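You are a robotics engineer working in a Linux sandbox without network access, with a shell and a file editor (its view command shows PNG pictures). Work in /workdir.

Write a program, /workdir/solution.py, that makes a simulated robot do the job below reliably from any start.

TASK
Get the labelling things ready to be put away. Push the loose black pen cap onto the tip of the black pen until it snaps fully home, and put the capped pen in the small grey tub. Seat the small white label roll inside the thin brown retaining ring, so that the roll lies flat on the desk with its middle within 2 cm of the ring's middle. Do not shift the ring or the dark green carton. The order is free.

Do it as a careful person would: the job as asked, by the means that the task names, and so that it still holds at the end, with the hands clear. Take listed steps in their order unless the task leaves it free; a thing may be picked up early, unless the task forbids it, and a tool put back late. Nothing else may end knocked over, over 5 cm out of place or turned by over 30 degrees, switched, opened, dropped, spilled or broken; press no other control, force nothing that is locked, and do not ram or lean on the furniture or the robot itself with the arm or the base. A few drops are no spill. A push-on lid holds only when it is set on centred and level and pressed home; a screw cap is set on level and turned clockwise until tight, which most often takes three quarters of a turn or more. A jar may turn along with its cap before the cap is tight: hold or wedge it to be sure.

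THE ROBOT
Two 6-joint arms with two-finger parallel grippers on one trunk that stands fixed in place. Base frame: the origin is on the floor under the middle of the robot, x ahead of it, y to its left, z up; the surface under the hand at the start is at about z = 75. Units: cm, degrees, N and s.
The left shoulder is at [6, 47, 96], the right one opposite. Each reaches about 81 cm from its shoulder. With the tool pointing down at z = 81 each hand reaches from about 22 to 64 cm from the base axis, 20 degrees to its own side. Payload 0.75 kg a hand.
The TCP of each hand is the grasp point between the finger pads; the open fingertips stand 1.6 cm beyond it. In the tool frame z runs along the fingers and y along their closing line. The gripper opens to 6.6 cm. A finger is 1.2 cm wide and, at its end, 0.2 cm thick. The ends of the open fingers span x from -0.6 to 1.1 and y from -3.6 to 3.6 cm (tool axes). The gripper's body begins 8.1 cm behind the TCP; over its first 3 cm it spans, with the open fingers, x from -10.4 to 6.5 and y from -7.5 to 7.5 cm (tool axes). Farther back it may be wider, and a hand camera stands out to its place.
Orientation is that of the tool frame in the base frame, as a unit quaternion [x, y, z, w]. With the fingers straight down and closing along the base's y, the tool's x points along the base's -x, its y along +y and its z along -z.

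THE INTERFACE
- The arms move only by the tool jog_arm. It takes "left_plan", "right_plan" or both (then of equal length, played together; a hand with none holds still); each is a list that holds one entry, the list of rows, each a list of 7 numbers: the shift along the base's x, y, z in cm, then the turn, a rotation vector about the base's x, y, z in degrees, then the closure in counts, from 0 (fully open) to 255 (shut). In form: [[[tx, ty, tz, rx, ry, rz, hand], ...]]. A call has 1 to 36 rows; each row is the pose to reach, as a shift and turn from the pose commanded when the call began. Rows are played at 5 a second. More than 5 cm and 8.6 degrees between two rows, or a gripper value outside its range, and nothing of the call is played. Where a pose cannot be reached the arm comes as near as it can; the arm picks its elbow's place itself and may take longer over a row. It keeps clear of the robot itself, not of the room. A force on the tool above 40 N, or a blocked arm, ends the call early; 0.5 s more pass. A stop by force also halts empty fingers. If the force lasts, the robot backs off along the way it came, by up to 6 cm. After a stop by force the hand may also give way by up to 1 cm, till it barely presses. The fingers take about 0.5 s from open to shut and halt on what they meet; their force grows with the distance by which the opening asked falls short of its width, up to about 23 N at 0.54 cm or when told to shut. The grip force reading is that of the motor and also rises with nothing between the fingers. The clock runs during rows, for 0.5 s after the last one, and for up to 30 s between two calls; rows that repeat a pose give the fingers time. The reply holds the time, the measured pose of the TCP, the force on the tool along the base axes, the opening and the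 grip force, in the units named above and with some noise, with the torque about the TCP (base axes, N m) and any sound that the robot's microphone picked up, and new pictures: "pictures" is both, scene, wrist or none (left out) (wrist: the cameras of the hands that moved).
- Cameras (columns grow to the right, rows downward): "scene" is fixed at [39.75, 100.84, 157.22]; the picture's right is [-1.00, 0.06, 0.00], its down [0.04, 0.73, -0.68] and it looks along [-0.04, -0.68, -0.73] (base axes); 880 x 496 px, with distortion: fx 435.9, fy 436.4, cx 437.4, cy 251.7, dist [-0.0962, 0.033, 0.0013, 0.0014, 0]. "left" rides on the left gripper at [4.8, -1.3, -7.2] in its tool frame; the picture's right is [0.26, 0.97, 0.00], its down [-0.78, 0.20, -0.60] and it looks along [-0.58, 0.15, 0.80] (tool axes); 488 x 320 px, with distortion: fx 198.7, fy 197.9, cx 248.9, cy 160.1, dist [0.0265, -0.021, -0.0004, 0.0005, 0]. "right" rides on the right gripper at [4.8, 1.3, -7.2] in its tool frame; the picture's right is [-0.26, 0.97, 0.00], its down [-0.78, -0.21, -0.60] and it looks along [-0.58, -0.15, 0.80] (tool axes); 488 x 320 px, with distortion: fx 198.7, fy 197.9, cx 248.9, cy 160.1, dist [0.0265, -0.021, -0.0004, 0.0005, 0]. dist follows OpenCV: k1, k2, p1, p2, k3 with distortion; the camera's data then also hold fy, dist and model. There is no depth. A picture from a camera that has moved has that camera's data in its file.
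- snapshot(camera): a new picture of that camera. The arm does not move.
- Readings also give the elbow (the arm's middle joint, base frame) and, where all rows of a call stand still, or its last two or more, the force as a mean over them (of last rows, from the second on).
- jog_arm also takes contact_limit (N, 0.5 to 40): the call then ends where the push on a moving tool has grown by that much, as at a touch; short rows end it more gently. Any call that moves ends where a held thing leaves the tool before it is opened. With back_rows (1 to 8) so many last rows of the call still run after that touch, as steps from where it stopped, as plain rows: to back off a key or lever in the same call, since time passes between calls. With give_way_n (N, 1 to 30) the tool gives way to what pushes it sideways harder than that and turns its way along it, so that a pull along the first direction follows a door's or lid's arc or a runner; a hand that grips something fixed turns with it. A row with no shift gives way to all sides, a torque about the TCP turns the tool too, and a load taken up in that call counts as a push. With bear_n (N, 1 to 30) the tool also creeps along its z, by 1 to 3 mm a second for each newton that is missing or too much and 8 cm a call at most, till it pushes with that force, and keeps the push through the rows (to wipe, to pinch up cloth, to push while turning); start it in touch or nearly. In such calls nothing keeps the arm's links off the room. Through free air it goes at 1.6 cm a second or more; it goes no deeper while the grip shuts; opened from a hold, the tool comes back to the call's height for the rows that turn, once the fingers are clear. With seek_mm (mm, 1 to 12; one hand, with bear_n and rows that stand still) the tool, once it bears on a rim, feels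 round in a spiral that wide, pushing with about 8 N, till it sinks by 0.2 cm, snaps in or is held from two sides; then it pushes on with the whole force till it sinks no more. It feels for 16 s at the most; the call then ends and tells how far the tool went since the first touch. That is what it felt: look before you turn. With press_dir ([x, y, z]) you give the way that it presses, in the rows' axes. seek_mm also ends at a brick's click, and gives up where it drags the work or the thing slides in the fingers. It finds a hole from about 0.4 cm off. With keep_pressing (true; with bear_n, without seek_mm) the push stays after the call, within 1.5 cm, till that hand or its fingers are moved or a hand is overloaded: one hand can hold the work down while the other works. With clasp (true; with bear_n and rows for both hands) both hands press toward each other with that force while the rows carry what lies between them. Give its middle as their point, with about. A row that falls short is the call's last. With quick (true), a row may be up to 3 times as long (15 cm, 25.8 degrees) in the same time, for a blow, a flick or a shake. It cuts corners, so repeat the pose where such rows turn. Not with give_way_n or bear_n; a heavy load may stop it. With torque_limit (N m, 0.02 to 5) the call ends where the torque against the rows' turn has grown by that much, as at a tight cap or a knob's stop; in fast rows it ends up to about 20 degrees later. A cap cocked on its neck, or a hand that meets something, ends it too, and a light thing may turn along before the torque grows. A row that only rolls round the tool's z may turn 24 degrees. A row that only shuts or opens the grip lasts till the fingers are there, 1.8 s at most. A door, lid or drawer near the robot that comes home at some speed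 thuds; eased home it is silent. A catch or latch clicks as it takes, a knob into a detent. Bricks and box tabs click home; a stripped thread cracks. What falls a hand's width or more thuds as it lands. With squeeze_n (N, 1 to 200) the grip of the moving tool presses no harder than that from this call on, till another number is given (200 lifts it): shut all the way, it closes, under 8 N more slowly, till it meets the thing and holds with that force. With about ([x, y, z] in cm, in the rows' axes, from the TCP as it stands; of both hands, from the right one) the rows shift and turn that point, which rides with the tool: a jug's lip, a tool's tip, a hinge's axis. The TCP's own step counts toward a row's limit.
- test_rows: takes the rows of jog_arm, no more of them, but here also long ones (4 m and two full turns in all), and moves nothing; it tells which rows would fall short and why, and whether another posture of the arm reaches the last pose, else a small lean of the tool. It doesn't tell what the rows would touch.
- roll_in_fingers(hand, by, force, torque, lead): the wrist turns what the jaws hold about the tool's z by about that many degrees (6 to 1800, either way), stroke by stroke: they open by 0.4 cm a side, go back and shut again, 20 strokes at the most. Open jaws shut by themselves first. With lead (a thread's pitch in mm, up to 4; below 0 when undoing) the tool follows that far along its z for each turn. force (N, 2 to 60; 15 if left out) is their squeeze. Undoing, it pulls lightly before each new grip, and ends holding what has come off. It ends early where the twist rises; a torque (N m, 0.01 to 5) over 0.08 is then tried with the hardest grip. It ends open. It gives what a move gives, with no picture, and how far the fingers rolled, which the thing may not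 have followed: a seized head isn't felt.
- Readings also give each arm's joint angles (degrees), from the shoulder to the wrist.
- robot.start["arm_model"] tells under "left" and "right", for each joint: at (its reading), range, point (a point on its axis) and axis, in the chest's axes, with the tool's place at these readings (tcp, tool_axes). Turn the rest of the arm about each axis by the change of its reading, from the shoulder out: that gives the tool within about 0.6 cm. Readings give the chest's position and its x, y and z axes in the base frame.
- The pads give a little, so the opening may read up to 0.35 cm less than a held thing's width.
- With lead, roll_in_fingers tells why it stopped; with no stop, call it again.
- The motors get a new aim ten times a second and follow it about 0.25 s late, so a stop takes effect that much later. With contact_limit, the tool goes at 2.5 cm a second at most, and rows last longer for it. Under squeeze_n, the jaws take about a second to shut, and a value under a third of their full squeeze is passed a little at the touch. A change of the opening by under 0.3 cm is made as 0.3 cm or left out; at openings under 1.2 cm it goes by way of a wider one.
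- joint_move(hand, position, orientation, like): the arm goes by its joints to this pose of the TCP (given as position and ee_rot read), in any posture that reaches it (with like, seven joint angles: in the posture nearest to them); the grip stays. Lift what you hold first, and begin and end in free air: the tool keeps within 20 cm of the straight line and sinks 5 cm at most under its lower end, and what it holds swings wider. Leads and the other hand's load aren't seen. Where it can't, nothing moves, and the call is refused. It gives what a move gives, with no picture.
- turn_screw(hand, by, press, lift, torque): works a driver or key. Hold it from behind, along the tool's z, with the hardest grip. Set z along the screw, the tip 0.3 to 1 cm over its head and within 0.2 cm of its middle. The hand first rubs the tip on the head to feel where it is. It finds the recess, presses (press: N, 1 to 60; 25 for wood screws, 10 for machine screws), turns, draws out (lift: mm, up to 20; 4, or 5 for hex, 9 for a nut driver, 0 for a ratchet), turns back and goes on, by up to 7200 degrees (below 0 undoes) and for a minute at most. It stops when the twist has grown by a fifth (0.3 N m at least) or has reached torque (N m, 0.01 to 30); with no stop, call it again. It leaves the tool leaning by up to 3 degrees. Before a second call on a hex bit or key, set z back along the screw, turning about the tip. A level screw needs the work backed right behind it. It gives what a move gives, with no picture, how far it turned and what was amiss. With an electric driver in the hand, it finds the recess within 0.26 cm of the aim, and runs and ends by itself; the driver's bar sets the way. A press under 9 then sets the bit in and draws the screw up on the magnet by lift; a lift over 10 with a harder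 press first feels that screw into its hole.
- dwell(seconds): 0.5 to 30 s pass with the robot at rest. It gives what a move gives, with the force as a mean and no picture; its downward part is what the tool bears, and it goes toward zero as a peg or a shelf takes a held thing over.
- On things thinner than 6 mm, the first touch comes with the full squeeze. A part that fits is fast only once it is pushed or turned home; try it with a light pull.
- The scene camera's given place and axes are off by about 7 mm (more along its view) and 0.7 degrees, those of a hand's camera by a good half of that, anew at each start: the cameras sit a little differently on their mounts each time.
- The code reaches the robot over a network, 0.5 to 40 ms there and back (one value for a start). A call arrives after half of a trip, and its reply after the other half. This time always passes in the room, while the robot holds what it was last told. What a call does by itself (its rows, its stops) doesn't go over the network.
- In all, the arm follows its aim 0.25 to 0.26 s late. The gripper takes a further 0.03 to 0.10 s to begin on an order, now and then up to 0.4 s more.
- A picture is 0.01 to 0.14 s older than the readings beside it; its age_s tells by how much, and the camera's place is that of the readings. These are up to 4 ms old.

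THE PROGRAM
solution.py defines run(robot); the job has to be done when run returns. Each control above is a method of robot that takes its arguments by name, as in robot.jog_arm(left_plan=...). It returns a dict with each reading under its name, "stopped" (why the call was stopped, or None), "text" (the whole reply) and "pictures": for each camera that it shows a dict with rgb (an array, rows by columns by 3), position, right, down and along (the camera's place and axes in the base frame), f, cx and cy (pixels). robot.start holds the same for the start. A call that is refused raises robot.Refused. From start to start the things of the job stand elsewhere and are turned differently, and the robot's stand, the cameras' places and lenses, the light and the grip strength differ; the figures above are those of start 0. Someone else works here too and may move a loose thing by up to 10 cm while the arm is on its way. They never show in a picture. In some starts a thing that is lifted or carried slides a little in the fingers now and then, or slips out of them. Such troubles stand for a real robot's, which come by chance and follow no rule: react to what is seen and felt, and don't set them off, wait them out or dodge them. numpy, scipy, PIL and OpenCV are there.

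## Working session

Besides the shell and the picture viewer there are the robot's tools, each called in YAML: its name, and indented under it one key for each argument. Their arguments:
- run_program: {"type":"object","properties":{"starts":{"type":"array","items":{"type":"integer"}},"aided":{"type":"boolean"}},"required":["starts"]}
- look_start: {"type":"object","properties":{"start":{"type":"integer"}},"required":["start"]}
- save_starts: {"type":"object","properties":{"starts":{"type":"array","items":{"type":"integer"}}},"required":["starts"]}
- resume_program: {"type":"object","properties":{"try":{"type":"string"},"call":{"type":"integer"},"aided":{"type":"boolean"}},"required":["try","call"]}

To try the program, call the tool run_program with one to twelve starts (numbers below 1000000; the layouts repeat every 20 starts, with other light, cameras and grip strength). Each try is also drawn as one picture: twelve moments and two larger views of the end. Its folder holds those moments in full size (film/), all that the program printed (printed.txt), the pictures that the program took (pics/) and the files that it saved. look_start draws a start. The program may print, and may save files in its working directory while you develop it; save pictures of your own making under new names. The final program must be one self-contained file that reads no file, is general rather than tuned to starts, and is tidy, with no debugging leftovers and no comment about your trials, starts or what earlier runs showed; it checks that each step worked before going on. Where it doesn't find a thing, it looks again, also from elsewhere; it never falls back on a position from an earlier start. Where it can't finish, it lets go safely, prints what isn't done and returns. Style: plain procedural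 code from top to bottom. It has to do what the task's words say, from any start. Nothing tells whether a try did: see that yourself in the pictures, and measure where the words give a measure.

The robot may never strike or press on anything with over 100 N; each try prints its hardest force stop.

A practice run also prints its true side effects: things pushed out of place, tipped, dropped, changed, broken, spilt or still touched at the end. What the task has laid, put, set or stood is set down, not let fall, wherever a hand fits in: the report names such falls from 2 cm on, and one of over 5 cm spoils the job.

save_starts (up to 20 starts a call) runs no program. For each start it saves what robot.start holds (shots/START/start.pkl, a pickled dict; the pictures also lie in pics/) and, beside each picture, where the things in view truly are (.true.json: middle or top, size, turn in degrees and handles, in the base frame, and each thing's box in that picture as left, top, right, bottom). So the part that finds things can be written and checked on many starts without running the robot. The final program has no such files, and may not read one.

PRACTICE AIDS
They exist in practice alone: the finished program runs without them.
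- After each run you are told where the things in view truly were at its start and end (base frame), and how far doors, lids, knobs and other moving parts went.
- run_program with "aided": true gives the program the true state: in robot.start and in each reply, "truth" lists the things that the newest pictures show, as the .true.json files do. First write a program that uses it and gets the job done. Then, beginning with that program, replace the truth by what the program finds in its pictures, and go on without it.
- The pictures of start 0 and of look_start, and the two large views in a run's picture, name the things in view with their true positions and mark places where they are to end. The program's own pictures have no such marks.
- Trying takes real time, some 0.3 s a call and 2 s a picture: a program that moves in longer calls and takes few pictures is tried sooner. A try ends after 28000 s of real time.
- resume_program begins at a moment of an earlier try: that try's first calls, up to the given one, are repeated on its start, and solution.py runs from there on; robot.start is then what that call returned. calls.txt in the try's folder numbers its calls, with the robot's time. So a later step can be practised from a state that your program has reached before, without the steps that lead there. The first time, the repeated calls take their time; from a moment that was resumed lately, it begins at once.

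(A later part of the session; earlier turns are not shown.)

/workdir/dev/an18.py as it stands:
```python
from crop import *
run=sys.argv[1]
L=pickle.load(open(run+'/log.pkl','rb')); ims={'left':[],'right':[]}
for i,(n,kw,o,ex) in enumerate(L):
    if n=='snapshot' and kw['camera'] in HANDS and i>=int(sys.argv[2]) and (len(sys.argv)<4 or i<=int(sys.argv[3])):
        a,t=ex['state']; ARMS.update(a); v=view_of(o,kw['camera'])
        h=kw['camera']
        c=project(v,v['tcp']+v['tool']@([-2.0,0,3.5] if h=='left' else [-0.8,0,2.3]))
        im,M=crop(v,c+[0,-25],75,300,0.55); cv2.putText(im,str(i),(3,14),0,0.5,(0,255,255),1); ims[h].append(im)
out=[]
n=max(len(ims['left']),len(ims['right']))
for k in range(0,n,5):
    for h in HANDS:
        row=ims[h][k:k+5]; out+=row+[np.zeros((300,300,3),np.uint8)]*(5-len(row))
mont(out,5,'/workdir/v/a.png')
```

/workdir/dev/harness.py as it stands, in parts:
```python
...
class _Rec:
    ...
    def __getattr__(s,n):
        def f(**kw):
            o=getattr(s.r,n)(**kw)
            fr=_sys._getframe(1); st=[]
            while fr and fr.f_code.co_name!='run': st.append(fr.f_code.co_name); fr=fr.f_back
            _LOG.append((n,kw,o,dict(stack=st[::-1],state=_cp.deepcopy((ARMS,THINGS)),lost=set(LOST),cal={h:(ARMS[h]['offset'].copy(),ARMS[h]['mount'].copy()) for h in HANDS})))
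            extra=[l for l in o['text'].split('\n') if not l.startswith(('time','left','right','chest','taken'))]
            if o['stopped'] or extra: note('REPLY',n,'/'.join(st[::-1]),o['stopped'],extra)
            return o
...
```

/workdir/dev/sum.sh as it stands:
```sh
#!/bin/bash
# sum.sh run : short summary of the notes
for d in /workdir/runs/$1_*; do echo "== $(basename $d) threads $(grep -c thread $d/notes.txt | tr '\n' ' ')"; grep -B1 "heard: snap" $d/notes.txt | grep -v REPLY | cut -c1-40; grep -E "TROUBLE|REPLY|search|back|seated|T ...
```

```bash
cd /workdir; sed -i "s/('time','left','right','chest','taken')/('time','left','right','chest','taken','stops so','stopped')/" dev/harness.py; sed -i 's/grep -v "heard: snap" | cut/grep -v "heard: snap" | grep -v "stops so far" | uniq | head -25 | cut/' dev/sum.sh; grep -v "stops so far" runs/018_start8/notes.txt | awk '$1>=60 && $1<=224' | cut -c1-110
```

```text
60 down [0.02, 0.03, -0.0]
61 shows cap False
62 gap cap 1.12
68 gauge pen 0.46 51 0.65 44 moved [0.3, -0.01, -0.0] [-0.92, -1.01]
75 gauge pen 0.61 51 0.65 72 moved [-0.13, -0.02, -0.1] [0.35, -0.1]
75 gauge cap 0.64 31 0.92 24 moved [-0.36, -0.07, 0.5] [0.18, 0.0]
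81 gauge pen 0.53 51 0.69 63 moved [0.02, -0.0, -0.01] [0.09, 0.47]
81 gauge cap 0.36 33 0.77 24 moved [0.21, 0.07, -0.04] [1.3, 0.0]
87 thread 6.79 [0.01, 0.0, -0.01] 6.79
88 thread 6.65 [0.05, 0.0, -0.09] 6.64
89 thread 6.48 [0.08, 0.0, -0.03] 6.49
90 thread 6.34 [0.04, 0.0, -0.02] 6.34
91 thread 6.08 [0.04, 0.0, 0.02] 6.19
92 thread 6.0 [0.05, 0.0, 0.13] 6.04
93 thread 5.81 [-0.0, -0.0, -0.02] 5.89
94 thread 5.77 [-0.01, 0.0, 0.01] 5.74
95 thread 5.47 [0.03, -0.0, -0.01] 5.59
96 thread 5.44 [0.07, 0.0, 0.0] 5.44
97 thread 5.42 [0.04, -0.0, -0.05] 5.29
98 thread 5.41 [-0.02, -0.0, -0.03] 5.14
99 thread 5.41 [-0.04, 0.0, 0.01] 4.99
100 thread 5.37 [-0.05, 0.0, 0.04] 4.84
101 thread 5.37 [-0.05, 0.0, 0.05] 4.69
102 thread 5.38 [-0.04, 0.0, 0.05] 4.54
103 thread 5.39 [0.02, 0.0, 0.02] 4.39
104 thread 5.4 [-0.01, 0.0, 0.03] 4.24
105 thread 5.38 [0.01, -0.0, -0.01] 4.09
106 thread 5.38 [-0.01, -0.0, -0.01] 3.94
107 thread 5.38 [0.01, 0.0, 0.02] 3.79
108 thread 5.39 [0.04, 0.0, 0.04] 3.64
111 back 6.44 [-0.87, -0.01, -0.07]
114 gauge pen 0.64 51 0.7 81 moved [-0.01, -0.01, -0.03] [-0.28, 0.25]
114 gauge cap 0.44 33 0.96 24 moved [0.07, -0.02, 0.03] [0.74, 0.0]
117 gauge pen 0.67 51 0.69 64 moved [0.03, 0.01, 0.05] [-0.0, -0.14]
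117 gauge cap 0.44 33 0.92 24 moved [0.08, 0.01, -0.11] [0.33, 0.0]
118 thread 6.78 [0.01, -0.0, -0.04] 6.78
119 thread 6.63 [0.04, -0.0, -0.13] 6.63
120 thread 6.46 [0.04, 0.0, -0.07] 6.48
121 thread 6.25 [-0.0, -0.0, 0.0] 6.33
122 thread 6.09 [-0.05, -0.0, -0.01] 6.18
123 thread 5.99 [-0.05, -0.0, -0.0] 6.03
124 thread 5.82 [0.11, 0.0, 0.05] 5.88
125 thread 5.79 [0.1, 0.0, 0.07] 5.73
126 thread 5.59 [0.02, -0.0, -0.02] 5.58
127 thread 5.5 [0.04, 0.0, 0.01] 5.43
128 thread 5.35 [-0.11, 0.0, 0.08] 5.28
129 thread 5.27 [-0.09, 0.0, 0.04] 5.13
130 press 1.5 5.25 [-0.08, -0.0, 0.02] [0.0, -0.05, 0.0] [-0.0, 0.05, -0.0]
131 press 3.0 5.24 [-0.07, -0.0, -0.0] [-0.0, -0.05, 0.02] [-0.01, 0.05, 0.03]
132 press 4.5 5.22 [-0.04, 0.0, 0.04] [-0.01, -0.06, 0.03] [-0.02, 0.03, 0.06]
133 press 6.0 5.22 [-0.07, 0.0, 0.02] [-0.03, -0.07, 0.01] [-0.07, 0.02, 0.02]
134 press 7.5 5.25 [-0.05, 0.0, 0.05] [-0.06, 0.03, -0.06] [-0.05, 0.12, -0.05]
135 press 9.0 5.22 [-0.06, -0.0, -0.02] [-0.03, 0.0, -0.04] [-0.04, 0.1, -0.04]
136 press 10.5 5.25 [-0.04, 0.0, 0.02] [-0.02, -0.02, -0.01] [-0.02, 0.07, 0.05]
137 press 12.0 5.2 [-0.04, -0.0, 0.01] [0.02, -0.09, 0.07] [-0.0, 0.0, 0.11]
138 press 13.5 5.2 [-0.01, 0.0, 0.08] [-0.06, -0.11, -0.02] [-0.09, -0.02, 0.03]
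139 press 15.0 5.21 [-0.01, 0.0, 0.07] [-0.07, -0.11, -0.03] [-0.12, -0.02, -0.02]
142 back 6.63 [-0.68, -0.02, 0.19]
145 gauge pen 0.58 51 0.7 86 moved [-0.03, -0.0, -0.03] [0.07, -0.12]
145 gauge cap 0.46 33 0.77 24 moved [-0.1, -0.02, -0.03] [0.88, 0.0]
149 gauge pen 0.56 51 0.61 66 moved [0.05, 0.01, 0.06] [-0.18, -0.0]
149 gauge cap 0.41 32 0.92 24 moved [-0.02, -0.0, 0.0] [0.42, 0.0]
150 thread 6.84 [0.04, 0.0, 0.03] 6.84
151 thread 6.54 [-0.16, -0.02, -0.23] 6.69
152 thread 6.37 [-0.02, -0.0, -0.13] 6.54
153 thread 6.19 [0.01, 0.01, 0.29] 6.39
154 thread 6.14 [0.06, 0.0, -0.12] 6.24
155 thread 5.94 [0.22, 0.01, 0.01] 6.09
156 thread 5.84 [0.08, 0.01, 0.02] 5.94
157 thread 5.72 [0.06, 0.0, 0.02] 5.79
158 thread 5.46 [-0.14, -0.01, -0.02] 5.64
159 thread 5.38 [-0.06, -0.0, -0.02] 5.49
160 thread 5.36 [-0.05, -0.0, -0.0] 5.34
161 thread 5.37 [-0.02, -0.0, -0.0] 5.19
162 thread 5.32 [-0.04, -0.0, 0.04] 5.04
163 thread 5.32 [-0.01, 0.0, 0.03] 4.89
164 thread 5.34 [0.07, 0.0, -0.01] 4.74
165 thread 5.33 [0.03, 0.0, 0.01] 4.59
166 thread 5.34 [0.01, 0.0, 0.04] 4.44
167 thread 5.34 [-0.02, 0.0, 0.03] 4.29
168 thread 5.33 [-0.01, 0.0, 0.01] 4.14
169 thread 5.32 [0.01, 0.0, 0.02] 3.99
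170 thread 5.31 [0.03, 0.0, 0.03] 3.84
171 thread 5.28 [0.02, 0.0, 0.04] 3.69
172 press 1.5 5.33 [0.04, 0.0, -0.02] [0.0, -0.05, 0.0] [-0.0, 0.05, -0.0]
173 press 3.0 5.3 [0.05, -0.0, -0.06] [0.0, -0.08, 0.06] [-0.02, 0.02, 0.11]
174 press 4.5 5.3 [0.08, 0.0, -0.06] [-0.01, -0.03, 0.07] [-0.02, 0.07, 0.13]
175 press 6.0 5.3 [0.06, -0.0, -0.07] [-0.03, -0.03, 0.05] [-0.06, 0.07, 0.1]
176 press 7.5 5.33 [0.1, 0.0, -0.06] [-0.03, -0.01, -0.03] [-0.05, 0.09, 0.03]
177 press 9.0 5.29 [0.09, 0.0, -0.01] [0.02, -0.04, -0.05] [-0.02, 0.05, 0.01]
178 press 10.5 5.29 [0.09, 0.0, -0.0] [-0.04, -0.03, -0.08] [-0.08, 0.07, -0.05]
179 press 12.0 5.25 [0.04, 0.01, 0.12] [-0.05, -0.02, -0.05] [-0.08, 0.08, -0.02]
180 REPLY jog_arm attempt/cap_pen/join/press/nudge/play None ['heard: snap']
180 press 13.5 4.32 [-0.04, 0.0, 0.14] [-0.03, -0.04, 0.04] [-0.04, 0.05, 0.0]
181 TROUBLE cap_pen stopped in row 1 (left hand): the force on the tool passed its limit at 40 N (the readings
187 gauge pen 0.57 51 0.65 46 moved [-0.06, 0.01, 0.04] [0.28, -0.23]
192 gauge pen 0.58 51 0.64 62 moved [-0.02, -0.01, -0.05] [0.11, 0.38]
192 gauge cap 0.26 30 0.18 24 moved [0.31, -0.04, -0.11] [0.16, 0.0]
199 gauge pen 0.53 51 0.62 70 moved [0.06, -0.0, -0.03] [-0.19, 0.08]
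199 gauge cap 0.31 29 0.84 24 moved [0.3, -0.1, -0.13] [0.7, -0.0]
200 thread 6.84 [0.05, 0.0, -0.01] 6.84
201 thread 6.7 [-0.11, -0.01, -0.14] 6.69
202 thread 6.52 [0.02, 0.0, -0.0] 6.54
203 thread 6.31 [0.07, 0.01, 0.0] 6.39
204 thread 6.21 [-0.06, -0.0, -0.0] 6.24
205 thread 6.0 [0.07, 0.01, 0.08] 6.09
206 thread 5.89 [0.1, 0.01, 0.03] 5.94
207 thread 5.65 [-0.18, -0.01, -0.01] 5.79
208 thread 5.46 [0.04, 0.0, 0.0] 5.64
209 thread 5.41 [0.07, 0.0, -0.02] 5.49
210 thread 5.24 [0.09, 0.0, -0.02] 5.34
211 press 1.5 4.86 [-0.06, -0.01, -0.04] [0.0, -0.05, 0.0] [-0.0, 0.05, -0.0]
212 press 3.0 4.51 [0.18, 0.0, -0.05] [0.03, -0.09, 0.01] [0.13, 0.01, 0.02]
213 press 4.5 4.36 [0.18, 0.0, -0.07] [0.12, -0.04, -0.01] [0.07, 0.06, 0.0]
216 back 7.05 [-0.01, -0.0, -0.05]
219 gauge pen 0.63 51 0.67 65 moved [-0.03, -0.0, 0.0] [-0.01, -0.06]
219 gauge cap 0.28 29 0.92 24 moved [-0.03, -0.05, -0.04] [-0.09, 0.0]
222 gauge pen 0.65 51 0.57 64 moved [0.0, 0.0, 0.01] [0.13, -0.19]
222 gauge cap 0.24 30 0.18 24 moved [-0.03, -0.03, 0.14] [0.38, 0.0]
```

```bash
cd /workdir/dev; python3 an18.py ../runs/018_start8 70 200
```

```text
(no output)
```

View /workdir/v/a.png

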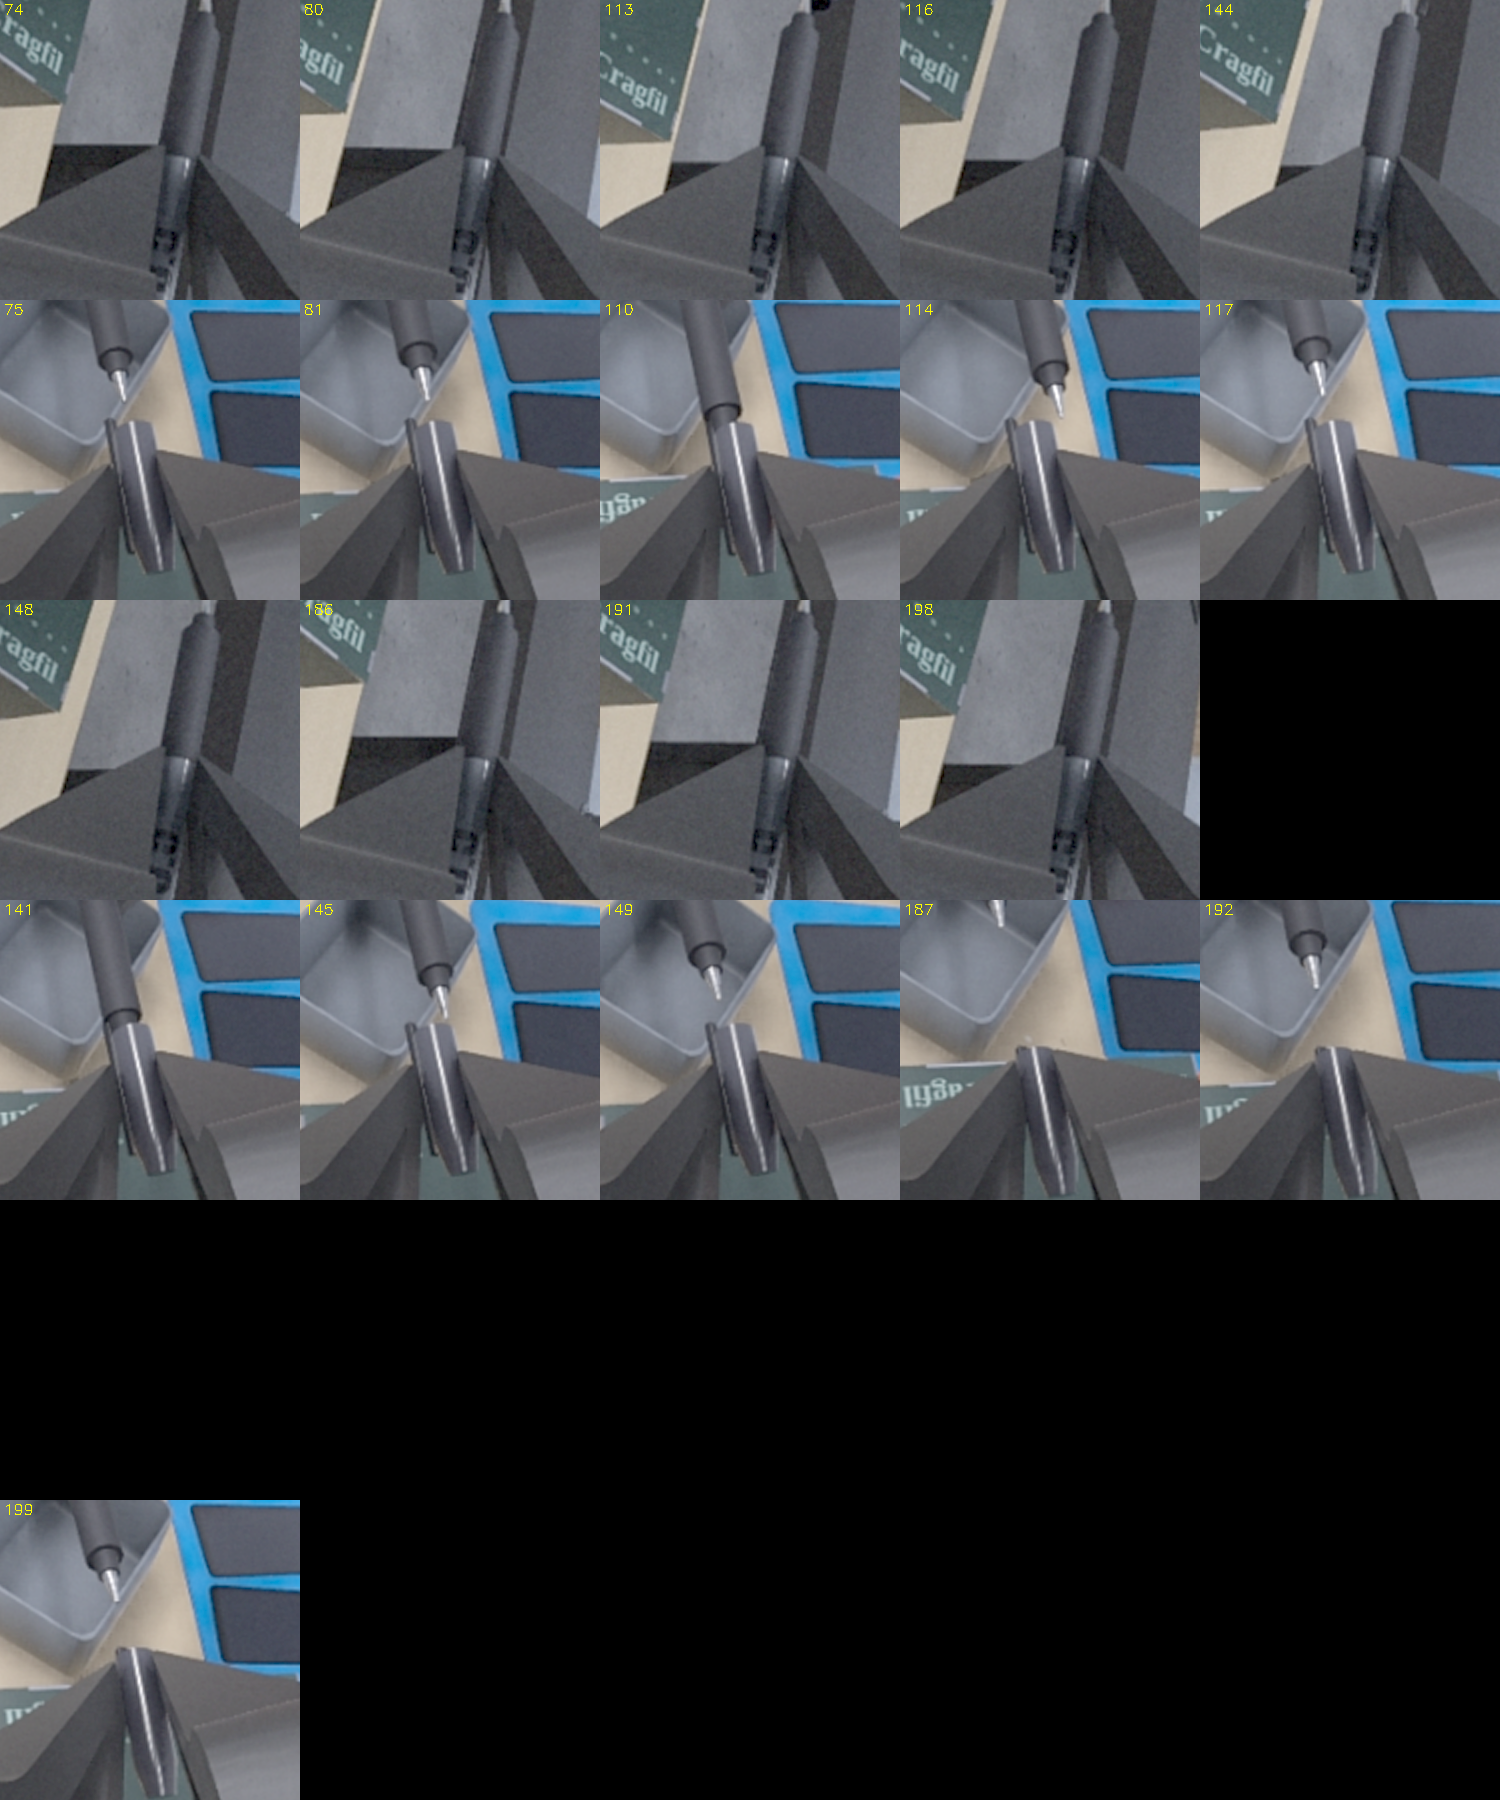

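```bash
cd /workdir && wc -l src/*.py && cat src/a_motion.py
```

```text
  301 src/a_motion.py
  247 src/b_camera.py
  208 src/c_shapes.py
  131 src/d_find.py
  170 src/e_plan.py
   90 src/f_look.py
  186 src/g_grasp.py
  138 src/h_join.py
  142 src/i_jobs.py
 1613 total
"""Cap the pen, lay it in the tub, and seat the label roll in its ring.

Units are cm and degrees. Poses are true poses in the base frame: the joint
offsets and the hand cameras' mounts are calibrated from pictures first.
"""
import itertools

import cv2
import numpy as np
from scipy.ndimage import map_coordinates
from scipy.optimize import least_squares
from scipy.spatial.transform import Rotation

HANDS = ("left", "right")
SIDE = {"left": 1, "right": -1}
UP = np.array([0.0, 0.0, 1.0])
JOINTS = [0, 1, 3, 4, 5, 6]
FULL_GAP = 6.6
WRIST_LENGTH = 20.0
REACH = 58.3

# A joint rests SAG * load from its aim, give or take its friction band.
SAG = np.array([0.0, 1.5, 0.95, 4.6, 2.0, 0.0])
BAND = np.array([0.13, 0.5, 0.36, 0.15, 0.22, 0.15])
BAND_BY_LOAD = np.array([0.0, 0.68, 0.0, 0.0, 0.0, 0.0])
# N cm of torque for each degree that a joint is held from its aim.
STIFFNESS = np.array([280.0, 280.0, 280.0, 120.0, 150.0, 150.0])

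ARMS = {}
HEARD = []


class Trouble(Exception):
    """A step that could not be done."""


# ---------------------------------------------------------------- kinematics

def turn(vector):
    return cv2.Rodrigues(np.radians(np.asarray(vector, float)))[0]


def turn_of(matrix):
    return Rotation.from_matrix(matrix).as_rotvec(degrees=True)


def unit(vector):
    vector = np.asarray(vector, float)
    return vector / np.maximum(np.linalg.norm(vector, axis=-1, keepdims=True), 1e-12)


def flat(heading):
    return np.array([np.cos(np.radians(heading)), np.sin(np.radians(heading)), 0.0])


def heading_of(vector):
    return np.degrees(np.arctan2(vector[1], vector[0]))


def lean(heading, tilt=0.0, roll=0.0, over=False):
    """Tool axes: the fingers lean by tilt towards the heading and roll about it.

    The hand camera rides under the fingers, or above them with over.
    """
    down = np.diag([1.0, -1.0, -1.0] if over else [-1.0, 1.0, -1.0])
    return turn([0, 0, heading]) @ turn([roll, 0, 0]) @ turn([0, -tilt, 0]) @ down


def chain(hand, joints):
    """The tool's place and axes, and each joint's axis and a point on it."""
    arm = ARMS[hand]
    rot, shift, axes, points = np.eye(3), np.zeros(3), [], []
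    for axis, point, angle in zip(arm["axes"], arm["points"], joints - arm["at"]):
        axes.append(rot @ axis)
        points.append(rot @ point + shift)
        step = turn(axis * angle)
        shift = shift + rot @ (point - step @ point)
        rot = rot @ step
    return rot @ arm["tcp"] + shift, rot @ arm["tool"], np.array(axes), np.array(points)


def solve(hand, place, axes, joints):
    """The joint angles for a pose, found from a guess nearby."""
    joints = np.array(joints, float)
    for _ in range(60):
        now, now_axes, hinges, points = chain(hand, joints)
        error = np.r_[place - now, np.radians(turn_of(axes @ now_axes.T)) * WRIST_LENGTH]
        if np.abs(error).max() < 1e-3:
            break
        jac = np.c_[np.cross(hinges, now - points), hinges * WRIST_LENGTH].T
        step = np.degrees(np.linalg.solve(jac.T @ jac + 0.05 * np.eye(6), jac.T @ error))
        joints += step * min(1.0, 10.0 / max(np.abs(step).max(), 1e-9))
    return joints


def stretch(hand, place, axes):
    """The distance from shoulder to wrist at a pose."""
    return np.linalg.norm(place - WRIST_LENGTH * axes[:, 2] - ARMS[hand]["points"][1])


def posture(hand, place, axes):
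    """Joint angles for a pose with elbow and wrist bent their usual way, or None."""
    if stretch(hand, place, axes) > REACH:
        return None
    arm = ARMS[hand]
    joints = np.array([0.0, 25.0, 75.0, 0.0, 0.0, 0.0])
    wrist = place - WRIST_LENGTH * axes[:, 2]
    joints[0] = -SIDE[hand] * heading_of(wrist - arm["points"][1])
    straight = chain(hand, joints)
    for _ in range(8):
        _, _, hinges, points = straight
        jac = np.cross(hinges[:3], points[4] - points[:3]).T
        joints[:3] += np.clip(np.degrees(np.linalg.lstsq(jac, wrist - points[4], rcond=None)[0]), -20, 20)
        straight = chain(hand, joints)
    _, tool, hinges, _ = straight
    swing = np.cross(tool[:, 2], axes[:, 2])
    joints[3] = np.degrees(np.arctan2(np.cross(hinges[4], swing) @ hinges[3], hinges[4] @ swing))
    joints[4] = np.degrees(np.arccos(np.clip(tool[:, 2] @ axes[:, 2], -1, 1)))
    _, tool, hinges, _ = chain(hand, joints)
    joints[5] = turn_of(axes @ tool.T) @ hinges[5]
    joints = solve(hand, place, axes, joints)
    low, high = (arm["range"] + arm["offset"][:, None]).T
    if np.any(joints < low + 4) or np.any(joints > high - 4) or joints[4] < 15:
        return None
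    return joints


def pose(hand):
    """Where the tool truly is."""
    return chain(hand, ARMS[hand]["read"] + ARMS[hand]["offset"])[:2]


def load(hand, joints):
    """The weight that each joint bears, in a measure of its own."""
    tcp, _, axes, points = chain(hand, joints)
    masses = (points[[1, 2, 4]] + [points[2], points[4], tcp]) / 2
    return np.array([np.cross(masses[first:] - point, -UP).sum(0) @ axis
                     for first, axis, point in zip([0, 0, 1, 2, 2, 2], axes, points)]) / 100


# -------------------------------------------------------------------- motion

def set_up(robot):
    chest = np.array(robot.start["chest position"], float)
    for hand in HANDS:
        model = robot.start["arm_model"][hand]
        left, _, right = np.linalg.svd(np.array(model["tool_axes"]).T)
        ARMS[hand] = dict(
            at=np.array(model["at"])[JOINTS], range=np.array(model["range"])[JOINTS],
            axes=unit(np.array(model["axis"])[JOINTS]), points=np.array(model["point"])[JOINTS] + chest,
            tcp=model["tcp"] + chest, tool=left @ right, offset=np.zeros(6), mount=np.zeros(6),
            grip=0, held=None)
    take_readings(robot.start)
    for hand in HANDS:
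        forget_aim(hand)


def take_readings(reply):
    for hand in HANDS:
        axes = Rotation.from_quat(reply[hand + "_ee_rot"]).as_matrix()
        guess = np.array(reply[hand + "_joint angles"])[JOINTS]
        ARMS[hand]["read"] = solve(hand, np.array(reply[hand + "_position"]), axes, guess)
        ARMS[hand]["gap"] = reply[hand + "_finger_gap"]
    return reply


def forget_aim(hand):
    """Guess the commanded pose anew, as after a call that was cut short."""
    arm = ARMS[hand]
    arm["aim"] = arm["read"] - SAG * load(hand, arm["read"])
    arm["way"], arm["bias"], arm["push"] = np.zeros(6), np.zeros(6), np.zeros(3)


def lag(hand, joints):
    """How far the joints will rest from their aims, given the way they come and the hand's push."""
    arm, weight = ARMS[hand], load(hand, joints)
    tcp, _, axes, points = chain(hand, joints)
    give = np.cross(axes, tcp - points) @ arm["push"] / STIFFNESS
    return arm["bias"] + SAG * weight - give - arm["way"] * (BAND + BAND_BY_LOAD * np.abs(weight))


def play(robot, aims):
    """Lead hands through lists of joint aims. A stop, or a thing that slips out, raises Trouble."""
    plans = {}
    for hand, rows in aims.items():
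        place, axes = chain(hand, ARMS[hand]["aim"])[:2]
        plans[hand + "_plan"] = [[[*map(float, p - place), *map(float, turn_of(a @ axes.T)), ARMS[hand]["grip"]]
                                  for p, a in (chain(hand, aim)[:2] for aim in rows)]]
    reply = take_readings(robot.jog_arm(**plans))
    HEARD.extend(line for line in reply["text"].splitlines() if line.startswith("heard"))
    for hand, rows in aims.items():
        ARMS[hand]["aim"] = rows[-1]
        if reply["stopped"]:
            forget_aim(hand)
    for hand in HANDS:
        if ARMS[hand]["held"] and ARMS[hand]["gap"] < 0.4:
            raise Trouble(f"the {lose(hand)} slipped out of the fingers")
    if reply["stopped"]:
        raise Trouble(reply["stopped"])


def row_size(hand, first, second):
    """A step between two aims, as a share of the largest that a row may make."""
    (p, a), (q, b) = chain(hand, first)[:2], chain(hand, second)[:2]
    return max(np.linalg.norm(q - p) / 4.8, np.linalg.norm(turn_of(b @ a.T)) / 8.2)


def follow(robot, paths):
    """Lead the joints along paths of readings, with aims that make up for friction."""
    aims = {hand: [ARMS[hand]["aim"]] for hand in paths}
    last = {hand: ARMS[hand]["read"] for hand in paths}
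    for step in zip(*paths.values()):
        wanted = {}
        for hand, joints in zip(paths, step):
            moves = np.abs(joints - last[hand]) > 0.06
            ARMS[hand]["way"] = np.where(moves, np.sign(joints - last[hand]), ARMS[hand]["way"])
            last[hand] = np.where(moves, joints, last[hand])
            wanted[hand] = joints - lag(hand, joints)
        parts = int(np.ceil(max(row_size(hand, aims[hand][-1], wanted[hand]) for hand in paths) + 1e-6))
        for hand in paths:
            aims[hand] += list(np.linspace(aims[hand][-1], wanted[hand], parts + 1)[1:])
    for first in range(1, len(next(iter(aims.values()))), 36):
        play(robot, {hand: rows[first:first + 36] for hand, rows in aims.items()})
    for hand, path in paths.items():
        ARMS[hand]["bias"] += np.clip(ARMS[hand]["read"] - path[-1], -0.6, 0.6) * 0.7


def eased(count):
    share = np.arange(1, count + 1) / count
    return 0.25 * share + 0.75 * (1 - np.cos(np.pi * share)) / 2


def swing(robot, goals):
    """Go through free air by the joints to poses, given by hand."""
    ends = {}
    for hand, (place, axes) in goals.items():
        joints = posture(hand, place, axes)
        if joints is None:
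            raise Trouble(f"the {hand} hand cannot reach {np.round(place)}")
        ends[hand] = joints - ARMS[hand]["offset"]
    count = 2 + int(max(np.abs((ends[h] - ARMS[h]["read"]) / [2.5, 2.5, 4, 6, 5, 6]).max() for h in ends))
    follow(robot, {hand: [ARMS[hand]["read"] + (end - ARMS[hand]["read"]) * share for share in eased(count)]
                   for hand, end in ends.items()})


def glide(robot, goals, speed=8.0):
    """Go in straight lines to poses, given by hand."""
    moves = {}
    for hand, (place, axes) in goals.items():
        start, start_axes = pose(hand)
        moves[hand] = start, start_axes, place - start, turn_of(axes @ start_axes.T)
    count = 1 + int(max(max(np.linalg.norm(shift) * 5 / speed, np.linalg.norm(twist) * 1.8 / speed)
                        for _, _, shift, twist in moves.values()))
    paths = {}
    for hand, (start, start_axes, shift, twist) in moves.items():
        joints, paths[hand] = ARMS[hand]["read"] + ARMS[hand]["offset"], []
        for share in eased(count):
            joints = solve(hand, start + shift * share, turn(twist * share) @ start_axes, joints)
            paths[hand].append(joints - ARMS[hand]["offset"])
    follow(robot, paths)


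def nudge(robot, shifts, push=np.zeros(3)):
    """Shift tools a little by their first three joints; the hands may push against each other."""
    aims = {}
    for hand, shift in shifts.items():
        arm = ARMS[hand]
        tcp, _, axes, points = chain(hand, arm["read"] + arm["offset"])
        levers = np.radians(np.cross(axes, tcp - points))[:3]
        steps = np.linalg.solve(levers.T, shift)
        steps = np.r_[steps * (np.abs(steps) * np.linalg.norm(levers, axis=1) > 0.025), 0, 0, 0]
        before = lag(hand, arm["read"])
        arm["way"], arm["push"] = np.where(steps == 0, arm["way"], np.sign(steps)), SIDE[hand] * push
        aims[hand] = [arm["aim"] + steps + before - lag(hand, arm["read"])]
    play(robot, aims)


def settle(robot, goals, within=0.12, speed=8.0):
    """Glide to poses and correct till the tools are there."""
    for _ in range(3):
        glide(robot, goals, speed)
        if all(np.linalg.norm(turn_of(pose(hand)[1] @ axes.T)) < 1 for hand, (_, axes) in goals.items()):
            break
    for _ in range(6):
        errors = {hand: place - pose(hand)[0] for hand, (place, _) in goals.items()}
        shifts = {hand: 0.8 * error / max(1, np.linalg.norm(error)) for hand, error in errors.items()
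                  if np.linalg.norm(error) > within}
        if not shifts:
            break
        nudge(robot, shifts)


def relax(robot, hand):
    """Put a hand's aims in the middle of the joints' friction, where it does not creep."""
    ARMS[hand]["way"], ARMS[hand]["push"] = np.zeros(6), np.zeros(3)
    follow(robot, {hand: [ARMS[hand]["read"]]})


def set_gap(robot, hand, gap):
    ARMS[hand]["grip"] = int(round(255 * (1 - gap / FULL_GAP)))
    play(robot, {hand: [ARMS[hand]["aim"]] * 3})
```

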